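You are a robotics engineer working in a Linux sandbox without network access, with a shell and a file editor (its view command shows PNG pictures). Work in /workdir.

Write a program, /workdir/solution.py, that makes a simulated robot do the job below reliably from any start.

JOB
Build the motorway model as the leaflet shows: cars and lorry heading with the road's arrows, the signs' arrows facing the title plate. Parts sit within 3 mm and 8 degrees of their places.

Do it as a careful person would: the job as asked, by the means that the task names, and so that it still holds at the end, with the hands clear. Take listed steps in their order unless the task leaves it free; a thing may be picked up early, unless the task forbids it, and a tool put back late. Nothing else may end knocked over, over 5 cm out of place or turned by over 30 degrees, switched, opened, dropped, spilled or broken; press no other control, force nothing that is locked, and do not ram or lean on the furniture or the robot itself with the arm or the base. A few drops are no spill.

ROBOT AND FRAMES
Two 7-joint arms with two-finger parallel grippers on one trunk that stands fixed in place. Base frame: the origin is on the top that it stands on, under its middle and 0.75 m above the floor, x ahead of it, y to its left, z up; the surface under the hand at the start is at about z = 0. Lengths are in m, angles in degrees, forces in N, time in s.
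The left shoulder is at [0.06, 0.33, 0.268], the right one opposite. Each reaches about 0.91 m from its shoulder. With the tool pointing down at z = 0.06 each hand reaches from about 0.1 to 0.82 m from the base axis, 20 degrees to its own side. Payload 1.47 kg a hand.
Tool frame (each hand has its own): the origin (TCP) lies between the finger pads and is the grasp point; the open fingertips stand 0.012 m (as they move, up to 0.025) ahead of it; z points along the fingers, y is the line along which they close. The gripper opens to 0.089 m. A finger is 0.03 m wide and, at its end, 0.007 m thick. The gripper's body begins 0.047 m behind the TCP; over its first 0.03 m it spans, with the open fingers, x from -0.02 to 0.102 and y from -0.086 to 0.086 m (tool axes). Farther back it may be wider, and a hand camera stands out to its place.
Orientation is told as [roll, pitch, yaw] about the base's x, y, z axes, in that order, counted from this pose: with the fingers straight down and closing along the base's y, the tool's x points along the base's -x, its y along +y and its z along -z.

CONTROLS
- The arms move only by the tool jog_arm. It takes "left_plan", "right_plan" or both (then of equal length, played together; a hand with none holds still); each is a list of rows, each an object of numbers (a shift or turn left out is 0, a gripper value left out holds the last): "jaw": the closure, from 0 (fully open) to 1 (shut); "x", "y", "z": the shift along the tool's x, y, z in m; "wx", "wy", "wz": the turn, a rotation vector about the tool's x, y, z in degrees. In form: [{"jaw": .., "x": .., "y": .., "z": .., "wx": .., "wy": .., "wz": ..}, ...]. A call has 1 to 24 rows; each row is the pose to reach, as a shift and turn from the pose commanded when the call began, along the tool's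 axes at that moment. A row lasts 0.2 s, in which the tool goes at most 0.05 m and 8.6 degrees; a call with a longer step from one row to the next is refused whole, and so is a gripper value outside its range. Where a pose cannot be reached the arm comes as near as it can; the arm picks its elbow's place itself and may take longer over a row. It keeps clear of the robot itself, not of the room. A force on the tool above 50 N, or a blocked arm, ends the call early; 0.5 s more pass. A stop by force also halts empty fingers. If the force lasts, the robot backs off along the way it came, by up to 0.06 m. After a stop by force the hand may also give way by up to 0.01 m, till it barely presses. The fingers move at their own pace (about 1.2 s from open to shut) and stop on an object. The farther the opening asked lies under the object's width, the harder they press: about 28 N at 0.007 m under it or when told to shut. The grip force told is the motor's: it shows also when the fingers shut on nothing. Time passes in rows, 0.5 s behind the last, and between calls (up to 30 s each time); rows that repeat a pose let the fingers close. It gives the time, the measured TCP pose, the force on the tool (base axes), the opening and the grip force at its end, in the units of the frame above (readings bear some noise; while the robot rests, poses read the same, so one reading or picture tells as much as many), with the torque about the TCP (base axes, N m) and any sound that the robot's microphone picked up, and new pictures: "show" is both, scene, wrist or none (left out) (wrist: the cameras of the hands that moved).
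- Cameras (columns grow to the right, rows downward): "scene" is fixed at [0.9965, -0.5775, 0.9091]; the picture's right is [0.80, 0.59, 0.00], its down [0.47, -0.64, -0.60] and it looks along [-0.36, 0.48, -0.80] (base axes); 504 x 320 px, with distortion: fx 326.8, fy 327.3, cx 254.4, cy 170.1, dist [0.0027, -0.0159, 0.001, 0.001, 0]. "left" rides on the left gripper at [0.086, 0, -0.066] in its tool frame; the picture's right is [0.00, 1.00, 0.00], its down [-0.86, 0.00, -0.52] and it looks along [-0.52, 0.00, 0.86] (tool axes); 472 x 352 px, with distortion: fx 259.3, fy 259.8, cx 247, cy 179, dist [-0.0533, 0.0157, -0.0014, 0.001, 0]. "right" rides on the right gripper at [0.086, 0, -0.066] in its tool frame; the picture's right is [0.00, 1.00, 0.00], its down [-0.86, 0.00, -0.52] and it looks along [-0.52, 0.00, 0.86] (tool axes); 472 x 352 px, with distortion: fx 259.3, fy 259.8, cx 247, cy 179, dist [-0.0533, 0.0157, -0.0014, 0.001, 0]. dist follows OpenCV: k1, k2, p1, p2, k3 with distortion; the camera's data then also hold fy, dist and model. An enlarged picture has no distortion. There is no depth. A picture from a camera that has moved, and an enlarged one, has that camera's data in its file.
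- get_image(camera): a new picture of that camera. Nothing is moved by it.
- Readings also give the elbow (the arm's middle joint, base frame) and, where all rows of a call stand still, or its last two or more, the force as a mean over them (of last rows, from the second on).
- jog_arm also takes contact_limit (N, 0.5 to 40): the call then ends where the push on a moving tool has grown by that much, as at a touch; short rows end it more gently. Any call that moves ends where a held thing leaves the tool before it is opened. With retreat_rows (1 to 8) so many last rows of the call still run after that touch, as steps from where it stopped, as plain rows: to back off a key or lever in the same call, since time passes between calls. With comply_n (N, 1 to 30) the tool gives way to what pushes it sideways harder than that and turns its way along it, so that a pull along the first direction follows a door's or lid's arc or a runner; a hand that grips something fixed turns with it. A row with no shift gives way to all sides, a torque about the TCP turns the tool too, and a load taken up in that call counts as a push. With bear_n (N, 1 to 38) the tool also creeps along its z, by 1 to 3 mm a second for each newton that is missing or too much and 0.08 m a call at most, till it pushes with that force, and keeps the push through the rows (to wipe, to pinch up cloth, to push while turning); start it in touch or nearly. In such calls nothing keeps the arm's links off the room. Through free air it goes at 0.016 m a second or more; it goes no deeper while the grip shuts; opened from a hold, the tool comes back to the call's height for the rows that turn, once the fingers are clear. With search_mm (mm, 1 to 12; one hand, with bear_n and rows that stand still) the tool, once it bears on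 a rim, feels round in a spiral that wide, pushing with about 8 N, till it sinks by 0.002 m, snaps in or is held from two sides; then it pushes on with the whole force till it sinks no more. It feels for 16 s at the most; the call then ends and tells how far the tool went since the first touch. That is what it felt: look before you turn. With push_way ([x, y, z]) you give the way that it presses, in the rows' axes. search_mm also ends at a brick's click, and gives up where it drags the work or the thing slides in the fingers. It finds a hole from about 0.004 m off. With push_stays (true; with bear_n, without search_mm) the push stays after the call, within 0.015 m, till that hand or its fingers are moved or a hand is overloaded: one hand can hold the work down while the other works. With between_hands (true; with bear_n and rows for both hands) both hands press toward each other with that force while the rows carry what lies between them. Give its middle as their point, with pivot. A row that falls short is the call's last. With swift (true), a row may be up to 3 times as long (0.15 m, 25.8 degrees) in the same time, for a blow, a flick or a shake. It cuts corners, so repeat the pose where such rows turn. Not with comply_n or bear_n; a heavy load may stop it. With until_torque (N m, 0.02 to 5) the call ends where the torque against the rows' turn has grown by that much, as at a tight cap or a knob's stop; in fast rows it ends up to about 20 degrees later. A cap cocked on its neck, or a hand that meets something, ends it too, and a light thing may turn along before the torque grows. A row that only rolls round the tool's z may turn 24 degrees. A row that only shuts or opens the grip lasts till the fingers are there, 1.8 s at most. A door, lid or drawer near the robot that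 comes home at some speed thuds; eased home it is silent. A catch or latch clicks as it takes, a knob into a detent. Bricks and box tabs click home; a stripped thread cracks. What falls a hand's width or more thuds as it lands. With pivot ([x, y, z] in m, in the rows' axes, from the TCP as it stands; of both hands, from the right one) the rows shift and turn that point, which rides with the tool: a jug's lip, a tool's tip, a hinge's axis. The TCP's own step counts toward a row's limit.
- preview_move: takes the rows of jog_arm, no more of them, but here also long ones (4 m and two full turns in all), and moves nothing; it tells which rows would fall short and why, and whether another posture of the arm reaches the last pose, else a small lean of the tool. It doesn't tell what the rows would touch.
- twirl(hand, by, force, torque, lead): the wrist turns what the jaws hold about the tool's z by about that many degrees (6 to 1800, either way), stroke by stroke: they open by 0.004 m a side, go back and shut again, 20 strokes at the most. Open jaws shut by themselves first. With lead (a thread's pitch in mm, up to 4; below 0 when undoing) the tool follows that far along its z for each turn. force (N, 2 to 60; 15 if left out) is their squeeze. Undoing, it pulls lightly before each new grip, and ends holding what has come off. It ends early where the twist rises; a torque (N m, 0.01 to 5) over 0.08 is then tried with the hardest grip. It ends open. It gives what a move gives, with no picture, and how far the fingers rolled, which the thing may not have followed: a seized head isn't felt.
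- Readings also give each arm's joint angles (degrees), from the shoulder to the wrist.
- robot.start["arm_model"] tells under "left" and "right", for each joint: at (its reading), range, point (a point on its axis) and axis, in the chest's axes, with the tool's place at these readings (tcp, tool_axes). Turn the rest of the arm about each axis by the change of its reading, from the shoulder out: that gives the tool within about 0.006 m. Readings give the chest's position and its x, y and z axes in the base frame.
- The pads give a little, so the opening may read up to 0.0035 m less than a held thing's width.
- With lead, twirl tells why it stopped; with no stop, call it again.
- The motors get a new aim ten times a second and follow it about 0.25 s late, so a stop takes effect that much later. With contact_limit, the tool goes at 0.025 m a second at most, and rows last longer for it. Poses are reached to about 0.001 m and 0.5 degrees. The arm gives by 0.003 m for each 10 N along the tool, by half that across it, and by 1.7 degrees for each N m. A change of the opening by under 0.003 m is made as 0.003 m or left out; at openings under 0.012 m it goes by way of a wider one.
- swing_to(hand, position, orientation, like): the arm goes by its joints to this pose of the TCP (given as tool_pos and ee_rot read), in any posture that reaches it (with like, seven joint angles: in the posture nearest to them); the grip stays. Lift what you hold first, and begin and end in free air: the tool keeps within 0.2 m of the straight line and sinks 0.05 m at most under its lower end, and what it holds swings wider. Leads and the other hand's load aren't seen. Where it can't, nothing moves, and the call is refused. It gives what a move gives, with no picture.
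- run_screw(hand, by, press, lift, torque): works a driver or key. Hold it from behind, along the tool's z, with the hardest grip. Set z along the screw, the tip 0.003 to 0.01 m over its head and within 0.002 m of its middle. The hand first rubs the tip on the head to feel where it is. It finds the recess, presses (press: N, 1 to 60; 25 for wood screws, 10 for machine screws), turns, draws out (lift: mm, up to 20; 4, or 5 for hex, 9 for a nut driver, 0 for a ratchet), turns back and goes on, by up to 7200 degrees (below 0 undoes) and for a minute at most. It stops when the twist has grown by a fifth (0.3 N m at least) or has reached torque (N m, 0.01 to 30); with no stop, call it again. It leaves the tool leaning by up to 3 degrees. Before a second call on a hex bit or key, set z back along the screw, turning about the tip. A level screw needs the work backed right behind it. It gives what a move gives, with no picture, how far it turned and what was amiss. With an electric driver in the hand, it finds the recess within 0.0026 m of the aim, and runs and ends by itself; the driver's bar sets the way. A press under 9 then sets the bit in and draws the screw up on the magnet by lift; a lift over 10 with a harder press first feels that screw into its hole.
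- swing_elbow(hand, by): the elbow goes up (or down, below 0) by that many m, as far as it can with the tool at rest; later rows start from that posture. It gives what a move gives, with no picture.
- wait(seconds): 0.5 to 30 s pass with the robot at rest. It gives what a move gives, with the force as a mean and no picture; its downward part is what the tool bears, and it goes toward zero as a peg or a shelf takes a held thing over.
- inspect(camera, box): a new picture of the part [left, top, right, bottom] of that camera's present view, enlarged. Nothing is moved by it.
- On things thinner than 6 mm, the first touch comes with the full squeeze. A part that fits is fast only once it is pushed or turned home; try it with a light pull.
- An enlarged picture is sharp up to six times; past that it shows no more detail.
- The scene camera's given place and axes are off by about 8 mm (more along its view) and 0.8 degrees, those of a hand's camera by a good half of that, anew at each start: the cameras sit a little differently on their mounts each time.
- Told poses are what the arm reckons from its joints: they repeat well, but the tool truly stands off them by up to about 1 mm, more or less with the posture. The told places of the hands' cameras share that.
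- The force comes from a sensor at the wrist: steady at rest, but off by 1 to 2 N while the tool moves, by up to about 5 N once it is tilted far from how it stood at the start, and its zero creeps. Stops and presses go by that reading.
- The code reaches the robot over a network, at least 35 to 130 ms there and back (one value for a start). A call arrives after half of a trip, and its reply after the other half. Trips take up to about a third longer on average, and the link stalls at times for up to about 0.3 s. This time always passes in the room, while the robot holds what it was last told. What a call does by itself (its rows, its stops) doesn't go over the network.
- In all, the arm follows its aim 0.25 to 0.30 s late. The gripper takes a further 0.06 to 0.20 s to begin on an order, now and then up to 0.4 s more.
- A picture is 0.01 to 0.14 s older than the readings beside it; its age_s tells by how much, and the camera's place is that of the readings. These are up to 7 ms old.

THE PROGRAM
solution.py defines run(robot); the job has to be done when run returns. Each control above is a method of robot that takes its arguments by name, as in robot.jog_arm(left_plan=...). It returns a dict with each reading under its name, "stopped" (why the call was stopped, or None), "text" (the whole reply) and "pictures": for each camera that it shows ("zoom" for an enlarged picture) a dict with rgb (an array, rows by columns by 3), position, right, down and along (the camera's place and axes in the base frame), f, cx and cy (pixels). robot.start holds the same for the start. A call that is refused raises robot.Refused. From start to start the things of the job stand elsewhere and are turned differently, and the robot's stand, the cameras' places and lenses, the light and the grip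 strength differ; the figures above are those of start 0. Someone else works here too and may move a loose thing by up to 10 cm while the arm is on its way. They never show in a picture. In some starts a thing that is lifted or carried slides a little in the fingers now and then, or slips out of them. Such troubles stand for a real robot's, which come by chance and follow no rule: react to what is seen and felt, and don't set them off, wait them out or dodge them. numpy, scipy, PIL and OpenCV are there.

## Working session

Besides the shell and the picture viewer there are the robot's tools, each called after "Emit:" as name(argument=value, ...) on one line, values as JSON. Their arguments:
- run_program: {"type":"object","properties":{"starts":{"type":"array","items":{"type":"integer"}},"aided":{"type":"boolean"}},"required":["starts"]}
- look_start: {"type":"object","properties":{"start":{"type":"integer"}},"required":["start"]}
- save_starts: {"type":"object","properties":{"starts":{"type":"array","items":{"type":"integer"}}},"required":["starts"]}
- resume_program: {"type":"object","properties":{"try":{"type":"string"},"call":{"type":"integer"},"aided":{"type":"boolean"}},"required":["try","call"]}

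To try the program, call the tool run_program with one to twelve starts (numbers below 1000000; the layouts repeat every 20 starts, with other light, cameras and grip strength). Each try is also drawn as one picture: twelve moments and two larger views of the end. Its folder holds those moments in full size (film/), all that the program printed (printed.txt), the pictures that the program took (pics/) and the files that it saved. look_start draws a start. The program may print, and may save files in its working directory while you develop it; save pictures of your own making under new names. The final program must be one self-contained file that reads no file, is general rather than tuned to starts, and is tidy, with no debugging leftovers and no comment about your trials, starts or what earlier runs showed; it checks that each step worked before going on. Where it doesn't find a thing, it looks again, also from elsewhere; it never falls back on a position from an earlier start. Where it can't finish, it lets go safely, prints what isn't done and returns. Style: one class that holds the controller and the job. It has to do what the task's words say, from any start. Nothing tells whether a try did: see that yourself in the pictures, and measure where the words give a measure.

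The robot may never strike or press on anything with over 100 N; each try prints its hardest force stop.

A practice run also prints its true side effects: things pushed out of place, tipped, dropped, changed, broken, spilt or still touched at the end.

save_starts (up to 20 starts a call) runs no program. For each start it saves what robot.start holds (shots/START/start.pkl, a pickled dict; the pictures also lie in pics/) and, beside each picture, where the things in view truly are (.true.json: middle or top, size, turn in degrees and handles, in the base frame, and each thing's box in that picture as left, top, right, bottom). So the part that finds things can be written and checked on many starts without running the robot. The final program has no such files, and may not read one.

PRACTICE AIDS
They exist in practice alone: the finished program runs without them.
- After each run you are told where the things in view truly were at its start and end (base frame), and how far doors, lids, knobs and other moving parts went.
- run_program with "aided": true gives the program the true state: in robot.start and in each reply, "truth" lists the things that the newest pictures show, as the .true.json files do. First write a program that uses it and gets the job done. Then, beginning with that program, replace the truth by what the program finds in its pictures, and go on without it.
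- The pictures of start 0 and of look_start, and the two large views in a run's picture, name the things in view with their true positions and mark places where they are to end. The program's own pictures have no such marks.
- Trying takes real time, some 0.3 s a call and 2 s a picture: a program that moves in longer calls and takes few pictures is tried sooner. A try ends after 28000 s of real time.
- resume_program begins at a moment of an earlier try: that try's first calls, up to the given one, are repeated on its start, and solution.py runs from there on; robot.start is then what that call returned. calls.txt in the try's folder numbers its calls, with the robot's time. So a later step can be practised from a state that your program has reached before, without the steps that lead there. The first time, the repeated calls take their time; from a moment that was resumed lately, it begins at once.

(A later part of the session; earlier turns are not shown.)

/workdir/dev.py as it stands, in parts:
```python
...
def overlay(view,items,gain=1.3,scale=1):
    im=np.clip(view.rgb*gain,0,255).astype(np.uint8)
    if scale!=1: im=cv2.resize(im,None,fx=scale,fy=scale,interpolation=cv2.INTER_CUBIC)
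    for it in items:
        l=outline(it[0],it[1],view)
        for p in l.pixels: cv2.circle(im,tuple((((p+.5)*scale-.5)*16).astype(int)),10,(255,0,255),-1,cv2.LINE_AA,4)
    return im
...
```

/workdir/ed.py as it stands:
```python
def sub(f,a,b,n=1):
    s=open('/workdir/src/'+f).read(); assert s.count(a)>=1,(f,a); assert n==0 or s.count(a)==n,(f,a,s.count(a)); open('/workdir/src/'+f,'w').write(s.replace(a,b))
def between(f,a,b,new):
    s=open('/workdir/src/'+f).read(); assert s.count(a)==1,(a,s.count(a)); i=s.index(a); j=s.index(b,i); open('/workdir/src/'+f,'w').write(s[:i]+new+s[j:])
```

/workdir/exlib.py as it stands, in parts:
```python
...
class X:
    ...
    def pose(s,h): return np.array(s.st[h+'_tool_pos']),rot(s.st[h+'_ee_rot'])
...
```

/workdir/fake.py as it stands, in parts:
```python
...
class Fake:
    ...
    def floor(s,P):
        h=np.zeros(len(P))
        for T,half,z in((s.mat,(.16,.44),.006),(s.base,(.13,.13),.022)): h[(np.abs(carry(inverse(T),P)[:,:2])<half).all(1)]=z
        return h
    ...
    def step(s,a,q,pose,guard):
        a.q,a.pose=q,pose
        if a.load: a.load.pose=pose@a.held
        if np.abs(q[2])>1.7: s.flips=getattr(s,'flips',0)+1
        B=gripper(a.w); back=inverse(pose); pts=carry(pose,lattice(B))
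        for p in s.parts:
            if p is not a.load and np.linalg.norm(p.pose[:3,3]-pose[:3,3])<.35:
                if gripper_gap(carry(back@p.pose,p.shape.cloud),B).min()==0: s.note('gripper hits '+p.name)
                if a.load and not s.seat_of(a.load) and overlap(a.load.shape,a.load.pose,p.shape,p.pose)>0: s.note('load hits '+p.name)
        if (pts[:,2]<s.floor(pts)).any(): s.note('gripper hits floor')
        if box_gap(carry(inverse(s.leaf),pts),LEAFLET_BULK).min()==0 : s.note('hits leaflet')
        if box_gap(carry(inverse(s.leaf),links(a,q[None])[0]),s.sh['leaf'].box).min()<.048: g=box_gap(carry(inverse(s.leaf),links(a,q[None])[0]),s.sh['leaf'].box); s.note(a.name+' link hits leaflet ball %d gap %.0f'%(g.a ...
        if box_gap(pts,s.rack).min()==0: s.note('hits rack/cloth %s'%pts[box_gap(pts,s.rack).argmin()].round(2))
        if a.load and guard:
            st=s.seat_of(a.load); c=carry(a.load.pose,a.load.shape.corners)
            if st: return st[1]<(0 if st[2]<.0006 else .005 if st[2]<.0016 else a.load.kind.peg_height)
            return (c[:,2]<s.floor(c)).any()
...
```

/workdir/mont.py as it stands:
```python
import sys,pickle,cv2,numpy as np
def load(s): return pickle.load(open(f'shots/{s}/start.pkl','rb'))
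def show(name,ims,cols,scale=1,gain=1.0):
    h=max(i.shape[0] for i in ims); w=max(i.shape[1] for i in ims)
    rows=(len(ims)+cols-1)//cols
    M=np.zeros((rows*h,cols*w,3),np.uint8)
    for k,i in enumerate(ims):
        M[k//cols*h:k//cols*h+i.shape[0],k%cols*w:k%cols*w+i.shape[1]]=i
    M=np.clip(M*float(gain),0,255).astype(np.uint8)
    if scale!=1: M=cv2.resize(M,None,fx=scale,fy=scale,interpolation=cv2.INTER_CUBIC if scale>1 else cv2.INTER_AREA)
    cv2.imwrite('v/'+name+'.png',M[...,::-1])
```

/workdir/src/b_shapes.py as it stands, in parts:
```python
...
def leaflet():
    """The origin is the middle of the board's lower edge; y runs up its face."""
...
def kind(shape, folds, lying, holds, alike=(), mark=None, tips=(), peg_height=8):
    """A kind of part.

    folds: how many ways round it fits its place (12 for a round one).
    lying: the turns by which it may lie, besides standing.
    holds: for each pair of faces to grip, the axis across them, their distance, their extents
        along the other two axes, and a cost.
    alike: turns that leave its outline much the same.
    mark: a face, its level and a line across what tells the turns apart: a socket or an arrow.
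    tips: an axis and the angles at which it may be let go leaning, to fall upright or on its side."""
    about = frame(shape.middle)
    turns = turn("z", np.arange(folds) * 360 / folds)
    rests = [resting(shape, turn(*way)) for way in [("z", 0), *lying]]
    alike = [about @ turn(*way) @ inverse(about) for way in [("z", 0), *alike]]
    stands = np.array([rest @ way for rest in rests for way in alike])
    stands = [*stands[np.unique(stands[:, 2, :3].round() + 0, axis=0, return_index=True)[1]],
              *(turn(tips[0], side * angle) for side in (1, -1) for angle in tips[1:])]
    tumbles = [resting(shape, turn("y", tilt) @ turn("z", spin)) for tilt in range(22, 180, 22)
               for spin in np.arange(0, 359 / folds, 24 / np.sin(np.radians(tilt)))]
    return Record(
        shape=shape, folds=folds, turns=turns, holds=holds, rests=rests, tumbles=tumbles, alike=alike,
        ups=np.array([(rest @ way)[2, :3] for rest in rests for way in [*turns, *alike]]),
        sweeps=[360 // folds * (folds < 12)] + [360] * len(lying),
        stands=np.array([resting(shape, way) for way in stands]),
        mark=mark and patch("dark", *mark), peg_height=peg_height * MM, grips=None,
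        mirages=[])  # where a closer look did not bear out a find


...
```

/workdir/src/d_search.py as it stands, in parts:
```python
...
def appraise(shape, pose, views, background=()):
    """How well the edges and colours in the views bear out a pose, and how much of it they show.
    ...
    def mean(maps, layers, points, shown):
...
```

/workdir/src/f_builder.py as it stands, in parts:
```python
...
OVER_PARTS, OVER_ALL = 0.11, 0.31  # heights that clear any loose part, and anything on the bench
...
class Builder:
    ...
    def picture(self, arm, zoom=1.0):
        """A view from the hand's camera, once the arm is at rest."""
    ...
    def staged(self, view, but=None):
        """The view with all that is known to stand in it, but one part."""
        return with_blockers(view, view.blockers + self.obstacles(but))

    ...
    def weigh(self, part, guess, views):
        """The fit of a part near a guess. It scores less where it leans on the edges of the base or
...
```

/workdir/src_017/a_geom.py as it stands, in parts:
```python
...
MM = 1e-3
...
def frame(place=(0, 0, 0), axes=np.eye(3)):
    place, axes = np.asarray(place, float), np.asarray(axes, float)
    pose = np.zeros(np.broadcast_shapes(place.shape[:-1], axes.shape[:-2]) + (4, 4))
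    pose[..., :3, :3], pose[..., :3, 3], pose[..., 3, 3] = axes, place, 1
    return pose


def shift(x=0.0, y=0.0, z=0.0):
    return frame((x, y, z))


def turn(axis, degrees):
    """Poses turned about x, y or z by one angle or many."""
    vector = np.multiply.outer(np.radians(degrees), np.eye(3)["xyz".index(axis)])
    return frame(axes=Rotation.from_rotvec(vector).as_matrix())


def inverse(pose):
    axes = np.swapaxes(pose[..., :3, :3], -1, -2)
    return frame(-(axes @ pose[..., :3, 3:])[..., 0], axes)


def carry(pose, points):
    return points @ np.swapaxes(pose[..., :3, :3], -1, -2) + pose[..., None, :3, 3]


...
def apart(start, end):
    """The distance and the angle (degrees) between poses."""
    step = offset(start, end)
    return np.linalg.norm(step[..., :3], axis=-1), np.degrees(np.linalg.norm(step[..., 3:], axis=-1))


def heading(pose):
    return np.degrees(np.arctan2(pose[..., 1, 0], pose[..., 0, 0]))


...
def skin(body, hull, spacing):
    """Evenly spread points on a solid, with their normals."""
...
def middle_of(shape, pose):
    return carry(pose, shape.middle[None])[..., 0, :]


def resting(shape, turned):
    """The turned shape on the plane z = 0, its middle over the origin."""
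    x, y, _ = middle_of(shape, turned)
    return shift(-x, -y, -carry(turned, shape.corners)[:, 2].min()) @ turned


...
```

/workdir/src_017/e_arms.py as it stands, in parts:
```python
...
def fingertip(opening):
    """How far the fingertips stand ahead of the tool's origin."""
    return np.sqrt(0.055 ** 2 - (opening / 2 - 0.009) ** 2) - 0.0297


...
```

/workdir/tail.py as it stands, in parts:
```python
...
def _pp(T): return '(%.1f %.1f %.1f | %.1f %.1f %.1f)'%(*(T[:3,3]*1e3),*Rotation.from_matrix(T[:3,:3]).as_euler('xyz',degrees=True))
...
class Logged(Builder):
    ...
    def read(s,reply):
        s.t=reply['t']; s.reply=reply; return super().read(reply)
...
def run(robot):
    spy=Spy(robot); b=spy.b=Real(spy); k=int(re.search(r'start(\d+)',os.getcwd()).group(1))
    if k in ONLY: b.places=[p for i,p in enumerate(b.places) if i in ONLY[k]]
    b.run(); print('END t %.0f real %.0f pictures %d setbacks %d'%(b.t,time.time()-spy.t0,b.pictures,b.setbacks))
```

```bash
cd /workdir; cat > t_drop.py <<'E'
from fake import *
import io, contextlib
exec(open('/workdir/tail.py').read().split('#--run')[0],dev.__dict__)
X0,Y0,NX,NY=.1,-1.,700,1700
def dense(shape):
    if not hasattr(shape,'dense'):
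        P=[skin(b,ConvexHull(b.corners),1.*MM)[0] for b in shape.solids]
        shape.dense=np.concatenate(P+[shape.corners,shape.points+shape.rounding[:,None]*shape.out])
    return shape.dense
def cell(P): return np.clip(((P[:,0]-X0)*1e3).astype(int),0,NX-1),np.clip(((P[:,1]-Y0)*1e3).astype(int),0,NY-1)
def heights(r,but):
    G=np.stack(np.meshgrid(X0+np.arange(NX)*1e-3+5e-4,Y0+np.arange(NY)*1e-3+5e-4,[0],indexing='ij'),-1).reshape(-1,3)
    H=r.floor(G).reshape(NX,NY).astype(np.float32); B=np.zeros_like(H)
    for S,T in [(q.shape,q.pose) for q in r.parts if q is not but]+[(r.sh['pegs'],r.base)]:
        P=carry(T,dense(S)); np.maximum.at(B,cell(P),P[:,2])
    L=carry(inverse(r.leaf),G); on=(np.abs(L[:,0])<.21)&(L[:,1]>0)&(L[:,1]<.076); H.reshape(-1)[on]=np.maximum(H.reshape(-1)[on],L[on,1]/.5*1.732)
    return np.maximum(H,cv2.morphologyEx(B,cv2.MORPH_CLOSE,np.ones((3,3))))
def tumble(r,p,P,wild):
    rng=r.rng; H=heights(r,p); D=dense(p.shape); D=np.r_[D[::len(D)//2500+1],p.shape.corners]; com=p.shape.skin.mean(0)
    def down(T):
        Q=carry(T,D); g=H[cell(Q)]-Q[:,2]; return shift(z=g.max())@T,Q[g.argmax()]+[0,0,g.max()]
    c=carry(P,com[None])[0]
    T=shift(*rng.normal(0,.018,2))@frame(c)@frame(axes=Rotation.from_rotvec(rng.normal(0,wild,3)).as_matrix())@frame(-c)@P
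    T,k=down(T)
    for i in range(5000):
        a=rng.choice([.12,.05,.015]); sl=rng.normal(0,.001,2)*(rng.random()<.4)*(3 if i<1500 else 1)
        U,k2=down(shift(*sl)@frame(k)@frame(axes=Rotation.from_rotvec(rng.normal(0,a,3)*[1,1,.3]).as_matrix())@frame(-k)@T)
        if carry(U,com[None])[0,2]<carry(T,com[None])[0,2]-.3*np.linalg.norm(sl)-1e-6: T,k=U,k2
    return T
def case(seed):
    rng=np.random.default_rng(seed); k=int(rng.integers(20)); i=seed%19; r=Fake(k,0,seed); b=dev.Logged(r)
    b.base.pose,b.mat.pose,b.leaflet.pose,b.lowest=r.base.copy(),r.mat.copy(),r.leaf.copy(),OVER_PARTS; b.covariance*=1e-4
    for a in b.arms: a.lens=r.arms[a.name].lens.copy(); a.sightings=4
    left=list(r.parts); pair=[]
    for n,(part,place) in enumerate(zip(b.parts,b.places)):
        q=next(q for q in left if q.name==part.name); left=[x for x in left if x is not q]; pair.append(q)
        if n<i: q.pose=r.base@place.pose; q.home=place; part.place,place.part,part.sure=place,part,True
        part.pose=q.pose.copy()
    q,part,place=pair[i],b.parts[i],b.places[i]; G=r.base@place.pose; w=rng.choice([0,rng.uniform(0,1),1,1]) 
    P=frame((1-w)*q.pose[:3,3]+w*G[:3,3]+[0,0,.1])@turn('z',rng.uniform(0,360) if 0<w<1 else heading(G if w else q.pose))
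    q.pose=tumble(r,q,P,rng.choice([.2,1,2])); P0=q.pose.copy()
    part.pose,part.last,part.searches,part.fallen=None,P,0,True
    for x in b.parts[i+1:]:
        if x.name==part.name: x.name='spare'
    b.places=b.places[:i+1]; b.look_model_over=lambda:None; b.finish=lambda:None
    b.get_bearings=lambda:b.picture(b.arms[0])
    out=io.StringIO(); t=time.time()
    with contextlib.redirect_stdout(sys.stdout if V else out):
        print('truth',dev._pp(P0),middle_of(q.shape,P0)*1e3)
        try: b.run()
        except Exception: import traceback; traceback.print_exc(file=sys.stdout)
    txt=out.getvalue(); open(f'fk/drop{seed}.txt','w').write(txt)
    m=middle_of(q.shape,inverse(r.base)@P0)*1e3; lean=np.degrees(np.arccos(min((q.kind.ups@P0[2,:3]).max(),1)))
    ok=bool(place.part) and apart(r.base@place.pose@q.kind.turns,q.pose)[0].min()<.002 and (q.kind.folds==12 or apart(r.base@place.pose@q.kind.turns,q.pose)[1].min()<8)
    S=[l[9:] for l in txt.split('\n') if l.startswith('Setback')]
    print('%4d L%-2d %-11s at %4d %4d %3d tilt %3d lean %2d %s tries %d %3.0fs'%(seed,k,q.name,*m,np.degrees(np.arccos(min(P0[2,2],1))),lean,'ok  ' if ok else 'FAIL',place.tries,time.time()-t),r.events[:3],sorted(set(S),key=lambda s:-S.count(s))[:2] if not ok else '',[l for l in txt.split('\n') if 'Giving' in l or 'Error' in l][:1],flush=True)
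if __name__=='__main__':
    V=sys.argv[1]=='v'
    for s in (map(int,sys.argv[2:]) if sys.argv[1] in 'vl' else range(int(sys.argv[1]),int(sys.argv[2]))): case(s)
E
mkdir -p fk; (OMP_NUM_THREADS=1 timeout 560 python3 -W ignore t_drop.py 0 19 > o1.txt 2>&1 &) ; OMP_NUM_THREADS=1 timeout 560 python3 -W ignore t_drop.py 19 38 > o0.txt 2>&1; sleep 5; cat o1.txt o0.txt | cut -c1-260
```

```text
   0 L17 hedge       at  -25  105   8 tilt   0 lean  0 ok   tries 1   7s []  []
   1 L9  hedge       at   -9   14   8 tilt   0 lean  0 ok   tries 1   6s []  []
   2 L16 hedge       at  203    8  -7 tilt  90 lean  0 ok   tries 2  11s []  []
   3 L16 white car   at  264  -73  -7 tilt   0 lean  0 ok   tries 1   4s []  []
   4 L14 yellow car  at  -48  -46   9 tilt  92 lean  2 ok   tries 4  14s []  []
   5 L13 red car     at  -31  -26   9 tilt  92 lean  2 ok   tries 2  10s []  []
   6 L8  lorry       at   62   21  12 tilt  89 lean  0 ok   tries 2  11s []  []
   7 L18 container   at   50   -2  23 tilt  90 lean 25 ok   tries 3  29s ['gripper hits floor']  []
   8 L14 tree        at -105  -55  14 tilt  79 lean 14 ok   tries 1   7s []  []
   9 L8  tree        at -160  -99  -1 tilt  79 lean 14 ok   tries 1   7s []  []
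  10 L15 tree        at  153  -22  -1 tilt  79 lean 14 ok   tries 1   7s ['right link hits leaflet ball 3 gap 45']  []
  11 L2  post        at -115  320  -7 tilt  95 lean  0 ok   tries 2   8s []  []
  12 L12 post        at -181   61  -7 tilt  95 lean  0 ok   tries 2   8s []  []
  13 L17 beam        at   27   97  28 tilt   1 lean  1 FAIL tries 19  81s [] ['no way to bring the beam', 'the beam does not lie as it did'] ['Giving up: the beam does not get to its place']
  19 L11 hedge       at   43   55   8 tilt   0 lean  0 ok   tries 1   5s []  []
  20 L17 hedge       at  196  132  -7 tilt   0 lean  0 ok   tries 1  10s []  []
  21 L6  hedge       at   10 -113   8 tilt   0 lean  0 ok   tries 1   6s []  []
  22 L15 white car   at  296  -79  -7 tilt   0 lean  0 ok   tries 1   5s ['right link hits leaflet ball 3 gap 45']  []
  23 L0  yellow car  at  -78  -51  12 tilt  36 lean 36 ok   tries 1  10s []  []
  24 L7  red car     at  177  -33  -7 tilt   0 lean  0 ok   tries 1   9s []  []
  25 L10 lorry       at -464  -37   2 tilt   0 lean  0 ok   tries 1   7s []  []
  26 L17 container   at  250 -162  -4 tilt  89 lean  0 ok   tries 2  16s []  []
  27 L0  tree        at -114   -9  14 tilt  79 lean 14 ok   tries 1   5s []  []
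  28 L13 tree        at  -83  -97  14 tilt  79 lean 14 ok   tries 1   7s []  []
  29 L18 tree        at  401  -46  12 tilt   0 lean  0 ok   tries 1   5s []  []
  30 L2  post        at -116  383  -7 tilt  96 lean  0 ok   tries 3  11s []  []
  31 L10 post        at  -90   41   8 tilt  95 lean  0 FAIL tries 19  95s [] ['no grip on the post: the fingers shut to 40 mm', 'the white car does not lie as it did'] ['Giving up: the post does not get to its place']
  32 L17 beam        at -353   95  -2 tilt   0 lean  0 ok   tries 1  10s ['load hits orange sign']  []
  33 L17 blue sign   at -161   39   6 tilt   0 lean  0 ok   tries 1   6s []  []
  34 L1  green sign  at    0  297   6 tilt   0 lean  0 ok   tries 1   4s []  []
  35 L2  orange sign at   69  200   6 tilt   0 lean  0 ok   tries 1   6s []  []
  36 L7  lamp        at -316  -63 -10 tilt  94 lean  1 ok   tries 2   8s []  []
  37 L3  lamp        at   23  -46  18 tilt  76 lean 76 ok   tries 1  28s []  []
```

```bash
cd /workdir; sleep 45; tail -n +14 o1.txt | cut -c1-260; head -50 fk/drop31.txt | cut -c1-150; echo; head -30 fk/drop13.txt | cut -c1-150
```

```text
  13 L17 beam        at   27   97  28 tilt   1 lean  1 FAIL tries 19  81s [] ['no way to bring the beam', 'the beam does not lie as it did'] ['Giving up: the beam does not get to its place']
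truth (577.9 70.0 34.1 | 95.5 0.0 -75.1) [541.867  60.35   30.484]
 find 2 views 8s: post 542,60,14/96
 ident post 0 looks (578.1 70.1 34.5 | 179.9 84.0 15.0)
t8 p3 plan post left cost 22.5 w75 tilt 6>6 STAGE (420.6 192.3 18.6 | 180.0 84.0 60.0) 1.4s
 recheck p3 0.73 (-0.1 0.4 0.2 | 0.4 -0.1 -0.1)
 recheck p4 0.69 (-0.0 0.1 0.1 | 0.1 0.0 0.0)
Setback: no grip on the post: the fingers shut to 41 mm
t22 p5 plan post left cost 23.1 w75 tilt 5>5 STAGE (494.3 178.6 18.6 | -180.0 84.0 30.0) 1.2s
 recheck p5 0.73 (0.0 -0.7 -0.1 | -0.6 0.0 0.1)
 doubt white car in view 5
 recheck p6 0.73 (0.0 0.0 -0.1 | 0.1 0.0 0.0)
Setback: no grip on the post: the fingers shut to 40 mm
 base sup 0.95 (-0.0 0.2 0.1 | 0.0 0.0 -0.0)
 sits white car False home 0.10 (-0.3 -0.2 -0.2 | 0.0 -0.0 0.5) other 0.18 (-0.3 -0.7 -1.2 | 0.5 -1.3 2.7)
 base sup 0.95 (-0.1 -0.0 -0.1 | 0.0 0.0 -0.0)
 sits white car False home 0.17 (0.1 0.1 -0.0 | -0.0 0.0 0.4) other 0.20 (-0.9 -1.9 8.2 | 2.2 -0.4 1.6)
The white car does not sit in its place.
 find 1 views 1s: white car 548,40,105/0
 recheck p8 0.19 (3.1 -11.9 0.1 | 0.0 -0.0 13.2)
Setback: the white car does not lie as it did
  ways 0.69/up1/m0.00 0.34/up1/m0.00 0.27/up-1/m0.00 0.30/up-1/m0.00 [8]
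 ident white car 0 looks (548.5 40.8 22.0 | 0.0 -0.0 105.2)
t45 p9 plan white car right cost 12.9 w44 tilt 15>15  2.7s
 recheck p9 0.73 (-0.1 -0.0 0.0 | -0.1 0.0 0.0)
 load w41.6 0.72 0.24 (-0.1 -0.7 0.1 | -0.1 0.4 0.1) dz 0.1
 base sup 0.94 (0.2 -0.1 0.0 | 0.0 0.0 -0.0)
 lowered -0.2 [-0. -0.]
 let go [-0.  -0.  -0.2]
 base sup 0.97 (-0.1 -0.0 0.1 | -0.0 -0.0 0.0)
 sits white car True home 0.69 (0.1 -0.0 0.1 | -0.1 -0.0 -0.2) other 0.71 (0.0 -0.2 0.3 | -1.0 -0.5 -0.8)
t72 p12 plan post right cost 22.4 w75 tilt 5>5 STAGE (539.3 -360.0 18.6 | 180.0 84.0 -0.0) 1.2s
 recheck p12 0.74 (-0.1 0.6 0.0 | 0.5 -0.0 -0.1)
 recheck p13 0.71 (0.0 -0.2 0.0 | -0.1 0.0 -0.0)
Setback: no grip on the post: the fingers shut to 41 mm
t86 p14 plan post right cost 22.5 w75 tilt 5>5 STAGE (539.3 -360.0 18.6 | 180.0 84.0 -0.0) 1.2s
 recheck p14 0.74 (0.0 -0.5 0.0 | -0.4 -0.0 0.1)
 doubt white car in view 14
 recheck p15 0.74 (0.0 -0.0 0.1 | -0.0 0.0 -0.0)
Setback: no grip on the post: the fingers shut to 40 mm
 base sup 0.96 (0.0 0.0 0.2 | -0.0 0.0 0.0)
 sits white car False home 0.15 (-0.1 0.1 -0.1 | -0.0 -0.0 0.2) other 0.29 (1.8 -1.1 8.0 | 2.9 4.9 4.9)
 base sup 0.95 (0.1 -0.1 0.0 | -0.0 0.0 0.0)
 sits white car False home 0.09 (-0.1 -0.3 -0.3 | 0.1 -0.0 0.4) other 0.08 (-1.0 1.1 8.5 | -1.0 -1.1 -0.8)
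The white car does not sit in its place.
 find 1 views 1s: white car 548,40,105/0
 recheck p17 0.10 (3.1 -12.1 0.0 | 0.0 -0.0 13.2)
Setback: the white car does not lie as it did
  ways 0.68/up1/m0.00 0.33/up1/m0.00 0.22/up-1/m0.00 0.20/up-1/m0.00 [17]
 ident white car 0 looks (548.5 40.7 22.0 | 0.0 -0.0 105.2)
t109 p18 plan white car right cost 16.2 w44 tilt 15>15  2.5s

truth (404.2 -272.5 37.4 | -0.1 1.6 80.2) [ 404.273 -272.118   50.356]
 find 24 views 48s: beam 404,-272,-99/4
 ident beam 0 looks (405.6 -272.8 37.0 | 4.2 -1.5 -99.8)
t57 p25 plan beam right cost 0.6 w15 tilt 4>0  0.4s
 find 1 views 13s: beam 404,-272,-99/178
 recheck p25 0.63 (0.5 0.4 17.2 | 174.9 0.1 -1.2)
Setback: the beam does not lie as it did
 ident beam 0 looks (404.7 -272.4 54.3 | 179.2 -0.9 -99.7)
Setback: no way to bring the beam
 recheck p26 0.81 (-0.5 0.9 -0.2 | 2.0 0.5 0.1)
 ident beam 1 looks (404.3 -273.0 56.5 | -179.7 -1.6 -99.8)
Setback: no way to bring the beam
 recheck p27 0.81 (-0.3 0.1 -1.5 | -1.2 0.1 0.0)
 ident beam 1 looks (404.3 -272.5 58.8 | 178.7 -1.6 -99.8)
Setback: no way to bring the beam
 recheck p28 0.78 (-1.8 0.8 0.3 | 1.8 -0.7 -0.1)
 ident beam 1 looks (403.9 -270.5 58.5 | -179.6 -1.0 -99.7)
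Setback: no way to bring the beam
 recheck p29 0.78 (-0.7 -0.1 0.0 | -0.2 0.6 0.1)
 ident beam 1 looks (404.1 -269.6 58.5 | -179.7 -1.7 -99.8)
Setback: no way to bring the beam
 recheck p30 0.83 (3.2 -1.1 0.4 | -0.3 0.7 -0.1)
 ident beam 1 looks (404.6 -273.2 58.2 | 179.9 -2.2 -99.8)
Setback: no way to bring the beam
 recheck p31 0.79 (-0.1 0.5 -0.5 | 0.5 -1.6 0.0)
 ident beam 1 looks (404.1 -273.0 58.9 | -179.4 -0.4 -99.8)
Setback: no way to bring the beam
 recheck p32 0.81 (0.0 -0.4 0.1 | -1.9 1.5 0.0)
 ident beam 1 looks (404.5 -273.0 58.8 | 178.7 -2.4 -99.8)
Setback: no way to bring the beam
```

```bash
cd /workdir; python3 - <<'E'
from ed import *
B='b_shapes.py'
sub(B,'''    tumbles = [resting(shape, turn("y", tilt) @ turn("z", spin)) for tilt in range(22, 180, 22)
''','''    tumbles = [resting(shape, turn("y", tilt) @ turn("z", spin))
               for tilt in np.arange(22, min(max(angle for _, angle in lying) + 45, 180), 22)
''')
s=open('fake.py').read()
a="""                    for p in s.parts:
                        c=carry(inverse(a.pose)@p.pose,p.shape.skin); c=c[(np.abs(c[:,0])<.015)&(np.abs(c[:,1])<a.w/2)&(c[:,2]<fingertip(a.w))&(c[:,2]>-.03)]
"""
b="""                    def between(p):
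                        c=carry(inverse(a.pose)@p.pose,p.shape.skin); c=c[(np.abs(c[:,0])<.015)&(np.abs(c[:,1])<a.w/2)&(c[:,2]<fingertip(max(a.w-.011,0)))&(c[:,2]>-.03)]; return c
                    for p in sorted(s.parts,key=lambda p:-np.abs(between(p)[:,1]).max(initial=0)):
                        c=between(p)
"""
assert a in s; open('fake.py','w').write(s.replace(a,b))
E
pgrep -fa t_drop; tail -n +15 o1.txt | cut -c1-260
```

```text
6076 timeout 560 python3 -W ignore t_drop.py 0 19
```

```bash
cd /workdir; pkill -f t_drop.py; (OMP_NUM_THREADS=1 timeout 200 python3 -u -W ignore t_drop.py v 14 > o1.txt 2>&1 &) ; OMP_NUM_THREADS=1 timeout 200 python3 -W ignore t_drop.py l 13 31 15 16 17 18 > o0.txt 2>&1; cut -c1-200 o1.txt | head -40; cut -c1-260 o0.txt
```

```text
truth (421.2 -68.4 28.8 | 66.5 -0.0 88.1) [441.334 -69.038  37.528]
 find 4 views 13s: blue sign 440,-68,87/75
  ways 0.79/up0/m0.00 0.79/up0/m-1.00 [4, 2, 3, 1]
 ident blue sign 0 looks (419.6 -68.1 34.0 | 74.5 0.6 87.9)
t10 p5 plan blue sign right cost 6.7 w50 tilt 29>45  1.4s
 find 1 views 4s: blue sign -
 recheck p5 0.18 -
Setback: the blue sign is not to be seen where it was
 find 7 views 13s: blue sign -
 find 12 views 16s: blue sign 441,-69,87/67
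  ways 0.69/up0/m0.00 0.69/up0/m-1.00 [19, 13, 16, 18]
 ident blue sign 0 looks (421.0 -68.5 29.2 | 67.5 1.1 88.0)
t58 p25 plan blue sign left cost 4.9 w50 tilt 22>45  0.2s
 find 1 views 3s: blue sign 441,-68,88/66
 recheck p25 0.17 (0.3 -0.4 0.3 | -1.1 -0.5 1.1)
 load w49.0 0.71 0.69 (-0.1 -0.1 0.1 | 0.0 -0.0 -0.0) dz 0.1
 base sup 0.96 (-0.0 0.1 0.1 | -0.0 0.0 -0.0)
 lowered 0.3 [-0.   0.1]
 let go [-0.   0.1  0.3]
 base sup 0.96 (-0.0 0.3 -0.4 | 0.1 0.0 0.0)
 sits blue sign True home 0.82 (0.1 -0.1 0.3 | 0.1 0.0 -0.1) other 0.82 (0.0 0.0 1.2 | -0.2 0.2 -0.2)
  14 L3  blue sign   at  -69   60  15 tilt  66 lean 34 ok   tries 2  59s []  []
```

```bash
cd /workdir; (OMP_NUM_THREADS=1 timeout 200 python3 -u -W ignore t_drop.py v 13 > o1.txt 2>&1 &) ; OMP_NUM_THREADS=1 timeout 200 python3 -W ignore t_drop.py l 31 15 16 17 18 > o0.txt 2>&1; cut -c1-200 o1.txt | head -40; cut -c1-260 o0.txt
```

```text
truth (404.2 -272.5 37.4 | -0.1 1.6 80.2) [ 404.273 -272.118   50.356]
 find 24 views 54s: beam 404,-272,-99/4
 ident beam 0 looks (405.6 -272.8 37.0 | 4.2 -1.5 -99.8)
t57 p25 plan beam right cost 0.6 w15 tilt 4>0  0.5s
 find 1 views 14s: beam 392,-338,-100/9
 recheck p25 -0.06 (67.8 0.9 8.1 | 4.0 -2.8 0.0)
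Setback: the beam does not lie as it did
 ident beam 0 looks (392.5 -338.2 45.9 | 1.2 -2.8 -99.9)
t68 p26 plan beam right cost 0.4 w15 tilt 3>0  0.1s
 find 1 views 15s: beam 394,-292,86/135
 recheck p26 0.44 (-32.5 -5.0 75.9 | 1.8 -132.5 -6.6)
Setback: the beam does not lie as it did
 ident beam 0 looks (392.2 -302.4 119.9 | 171.0 -45.0 86.2)
t70 p27 plan beam right cost 10.9 w15 tilt 74>59  0.3s
 find 1 views 14s: beam 348,-261,59/70
 recheck p27 0.16 (19.3 -58.5 41.3 | -140.8 -13.7 25.2)
Setback: the beam does not lie as it did
 ident beam 0 looks (344.2 -250.1 98.3 | 49.5 -59.7 59.2)
t75 p28 plan beam right cost 3.5 w15 tilt 57>15  0.1s
 find 1 views 12s: beam 361,-334,51/65
 recheck p28 0.16 (-23.7 4.2 70.5 | -13.9 -0.2 -5.9)
Setback: the beam does not lie as it did
 ident beam 0 looks (360.1 -323.0 102.5 | 41.5 -55.5 51.3)
t88 p29 plan beam right cost 2.7 w15 tilt 51>15  0.1s
 find 1 views 14s: beam 354,-235,113/132
 recheck p29 0.18 (39.0 12.9 -87.3 | 83.6 40.3 -132.8)
Setback: the beam does not lie as it did
 ident beam 0 looks (350.5 -227.1 102.7 | 179.7 47.7 113.5)
t95 p30 plan beam right cost 15.9 w15 tilt 72>60  0.3s
 find 1 views 10s: beam 348,-189,-75/41
 recheck p30 0.11 (28.5 15.1 -10.2 | 10.5 -172.2 9.5)
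Setback: the beam does not lie as it did
 ident beam 0 looks (353.8 -195.8 88.5 | 14.3 -39.7 -75.0)
t100 p31 plan beam right cost 4.2 w15 tilt 15>29  0.5s
 find 1 views 13s: beam 374,-268,-67/67
 recheck p31 0.11 (58.2 1.7 -42.7 | 41.7 64.4 -41.1)
Setback: the beam does not lie as it did
 ident beam 0 looks (384.1 -261.2 94.5 | 64.3 34.3 -67.6)
t107 p32 plan beam right cost 8.9 w14 tilt 38>45  1.0s
 find 1 views 14s: beam 359,-226,-65/128
  31 L10 post        at  -90   41   8 tilt  95 lean  0 ok   tries 3  16s []  []
  15 L18 green sign  at  -22  163 -15 tilt  95 lean  4 ok   tries 13  54s ['gripper hits blue sign']  []
  16 L10 orange sign at   23  168 -10 tilt 100 lean  0 FAIL tries 19  89s [] ['no way to bring the orange sign'] ['Giving up: the orange sign does not get to its place']
```

```bash
cd /workdir; python3 - <<'E'
s=open('t_drop.py').read()
s=s.replace("    out=io.StringIO(); t=time.time()\n","""    if os.environ.get('DUMP'):
        pic=b.picture
        def picture(*a):
            v=pic(*a)
            if v.number in eval(os.environ['DUMP']):
                IM.append(overlay(v,[(part.shape,part.pose)] if part.pose is not None else [],1.2,1.4)); show('a',IM,2)
                print('   true score',appraise(q.shape,q.pose,[b.staged(v,part)]),'weigh',b.weigh(part,q.pose,[b.staged(v,part)]).score)
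                if v.number==max(eval(os.environ['DUMP'])): sys.exit()
            return v
        b.picture=picture; IM=[]
    out=io.StringIO(); t=time.time()
""").replace("import io, contextlib","import io, os, contextlib")
open('t_drop.py','w').write(s)
E
DUMP='[1,2,3,25]' OMP_NUM_THREADS=1 timeout 200 python3 -u -W ignore t_drop.py v 13 | cut -c1-200; head -70 fk/drop15.txt | cut -c1-150; head -12 fk/drop16.txt | cut -c1-150
```

```text
truth (404.2 -272.5 37.4 | -0.1 1.6 80.2) [ 404.273 -272.118   50.356]
   true score namespace(edges=np.float64(0.5509540229885057), share=np.float64(0.9194915254237288), score=np.float64(0.5456858868684593)) weigh 0.5445334626766615
   true score namespace(edges=np.float64(0.5396692913385827), share=np.float64(0.9844097995545658), score=np.float64(0.5344734659345602)) weigh 0.5707091341350081
   true score namespace(edges=np.float64(0.5274658573596358), share=np.float64(0.977728285077951), score=np.float64(0.5235282074240624)) weigh 0.502392803383655
 find 24 views 54s: beam 404,-272,-99/4
 ident beam 0 looks (405.6 -272.8 37.0 | 4.2 -1.5 -99.8)
t57 p25 plan beam right cost 0.6 w15 tilt 4>0  0.5s
   true score namespace(edges=np.float64(0.47570038910505835), share=np.float64(0.8151447661469933), score=np.float64(0.47196197923400074)) weigh 0.40690966869922385
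truth (360.6 -321.9 8.6 | -95.7 -0.1 92.7) [ 338.722 -322.963    6.445]
 find 24 views 5s: green sign 326,-323,93/95
  ways 0.68/up0/m0.00 0.67/up0/m1.06 [21, 13, 5, 14]
 ident green sign 0 looks (305.4 -324.4 9.6 | -100.5 0.0 -87.1)
Setback: no way to bring the green sign
  ways 0.00/up0/m0.00 0.00/up0/m0.00 []
 find 1 views 5s: green sign 339,-322,-87/95
 recheck p25 0.47 (-0.3 -10.2 54.8 | -164.3 0.0 0.2)
Setback: the green sign does not lie as it did
  ways 0.66/up0/m0.00 0.64/up0/m1.15 [25]
 ident green sign 0 looks (361.0 -321.3 9.5 | -95.1 -0.0 92.7)
Setback: no way to bring the green sign
  ways 0.00/up0/m0.00 0.00/up0/m0.00 []
 recheck p26 0.70 (-0.8 -0.3 0.2 | -5.0 0.4 0.1)
  ways 0.70/up0/m1.13 0.71/up0/m0.00 [26]
 ident green sign 1 looks (360.8 -322.2 9.8 | -100.1 0.1 92.3)
Setback: no way to bring the green sign
  ways 0.00/up0/m0.00 0.00/up0/m0.00 []
 recheck p27 0.79 (0.1 -0.1 0.0 | 0.4 -0.0 -0.1)
  ways 0.79/up0/m1.14 0.80/up0/m0.00 [27]
 ident green sign 1 looks (360.7 -322.1 9.9 | -99.7 -0.1 92.3)
Setback: no way to bring the green sign
  ways 0.00/up0/m0.00 0.00/up0/m0.00 []
 recheck p28 0.66 (0.6 -5.1 0.1 | -0.8 -0.3 -0.1)
  ways 0.65/up0/m1.14 0.65/up0/m0.00 [28]
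 ident green sign 1 looks (360.9 -322.0 10.1 | -100.6 -0.1 92.6)
Setback: no way to bring the green sign
  ways 0.00/up0/m0.00 0.00/up0/m0.00 []
 recheck p29 0.72 (0.3 -0.1 0.2 | 0.1 -0.8 0.1)
  ways 0.72/up0/m1.14 0.72/up0/m0.00 [29]
 ident green sign 1 looks (360.8 -321.7 10.1 | -100.5 0.1 93.4)
Setback: no way to bring the green sign
  ways 0.00/up0/m0.00 0.00/up0/m0.00 []
 recheck p30 0.73 (-0.1 0.1 0.2 | 0.8 0.7 0.1)
  ways 0.73/up0/m1.16 0.75/up0/m0.00 [30]
 ident green sign 1 looks (360.6 -321.8 9.9 | -99.7 0.1 92.7)
Setback: no way to bring the green sign
  ways 0.00/up0/m0.00 0.00/up0/m0.00 []
 recheck p31 0.79 (-0.3 -0.1 -0.0 | -0.1 0.6 -0.2)
  ways 0.79/up0/m1.17 0.80/up0/m0.00 [31]
 ident green sign 1 looks (360.7 -322.1 10.0 | -99.8 -0.2 92.1)
Setback: no way to bring the green sign
  ways 0.00/up0/m0.00 0.00/up0/m0.00 []
 recheck p32 0.73 (-0.1 -0.5 0.2 | 3.6 -0.4 0.2)
  ways 0.72/up0/m1.15 0.73/up0/m0.00 [32]
 ident green sign 1 looks (360.3 -322.3 10.7 | -96.1 0.2 92.4)
t92 p33 plan green sign right cost 26.6 w50 tilt 6>10 STAGE (460.7 -29.2 15.5 | -100.6 -0.0 120.0) 1.3s
 recheck p33 0.82 (-0.0 -4.2 -3.5 | -12.2 0.7 -0.8)
Setback: the green sign needs another grip
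t99 p34 plan green sign left cost 23.7 w50 tilt 3>4 STAGE (480.7 10.8 15.5 | -100.6 -0.0 120.0) 1.3s
   !! gripper hits blue sign
 recheck p34 0.80 (-0.8 -1.3 2.1 | -0.5 1.4 1.4)
 load w46.0 0.21 0.35 0.61 (-0.0 6.6 2.4 | 13.4 0.1 0.2) dz -7.0
 load w46.0 0.73 0.72 (-0.0 -0.2 -0.0 | -0.3 -0.0 0.0) dz 0.2
 lowered 0.1 [ 0. -0.]
 let go [ 0.  -0.   0.1]
 recheck p37 0.75 (0.0 -0.1 0.2 | 0.1 -0.0 -0.0)
t132 p38 plan green sign left cost 32.1 w50 tilt 25>62 STAGE (406.3 2.5 7.6 | -13.0 0.0 120.0) 1.1s
 recheck p38 0.73 (-0.1 -0.1 0.4 | -0.2 -0.1 0.0)
 load w49.0 0.79 0.79 (0.0 0.0 -0.1 | 0.2 0.1 -0.2) dz -0.1
 lowered 0.0 [ 0.  -0.1]
 let go [ 0.  -0.1  0. ]
 recheck p40 0.85 (-0.1 -0.0 0.1 | 0.0 0.0 0.4)
  ways 0.85/up1/m1.06 0.86/up1/m0.00 [40]
 ident green sign 0 looks (402.1 -0.1 6.1 | 0.0 0.0 120.4)
t156 p41 plan green sign left cost 1.2 w3 tilt 15>15  0.1s
 recheck p41 0.78 (-0.1 0.3 -0.0 | -0.1 -0.0 -0.1)
 load w2.0 0.67 0.67 (0.1 -0.0 0.1 | 0.0 0.0 -0.0) dz 0.1
 base sup 0.96 (-0.0 0.1 0.0 | 0.0 -0.1 -0.0)
 lowered -0.2 [-0. -0.]
truth (670.7 -71.4 15.5 | -100.6 0.1 -5.5) [672.815 -49.857  11.436]
 find 7 views 19s: orange sign -
 find 16 views 7s: orange sign 672,-49,174/100
  ways 0.76/up0/m0.00 0.75/up0/m0.55 [12, 9, 14, 10]
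 ident orange sign 0 looks (670.9 -71.3 15.5 | -100.7 -0.1 -5.4)
Setback: no way to bring the orange sign
  ways 0.00/up0/m0.00 0.00/up0/m0.00 []
 recheck p24 0.77 (-0.1 -0.5 -0.2 | 0.1 0.3 0.3)
  ways 0.77/up0/m0.57 0.77/up0/m0.00 [24]
 ident orange sign 1 looks (670.9 -71.4 16.1 | -100.6 0.1 -5.8)
Setback: no way to bring the orange sign
  ways 0.00/up0/m0.00 0.00/up0/m0.00 []
```

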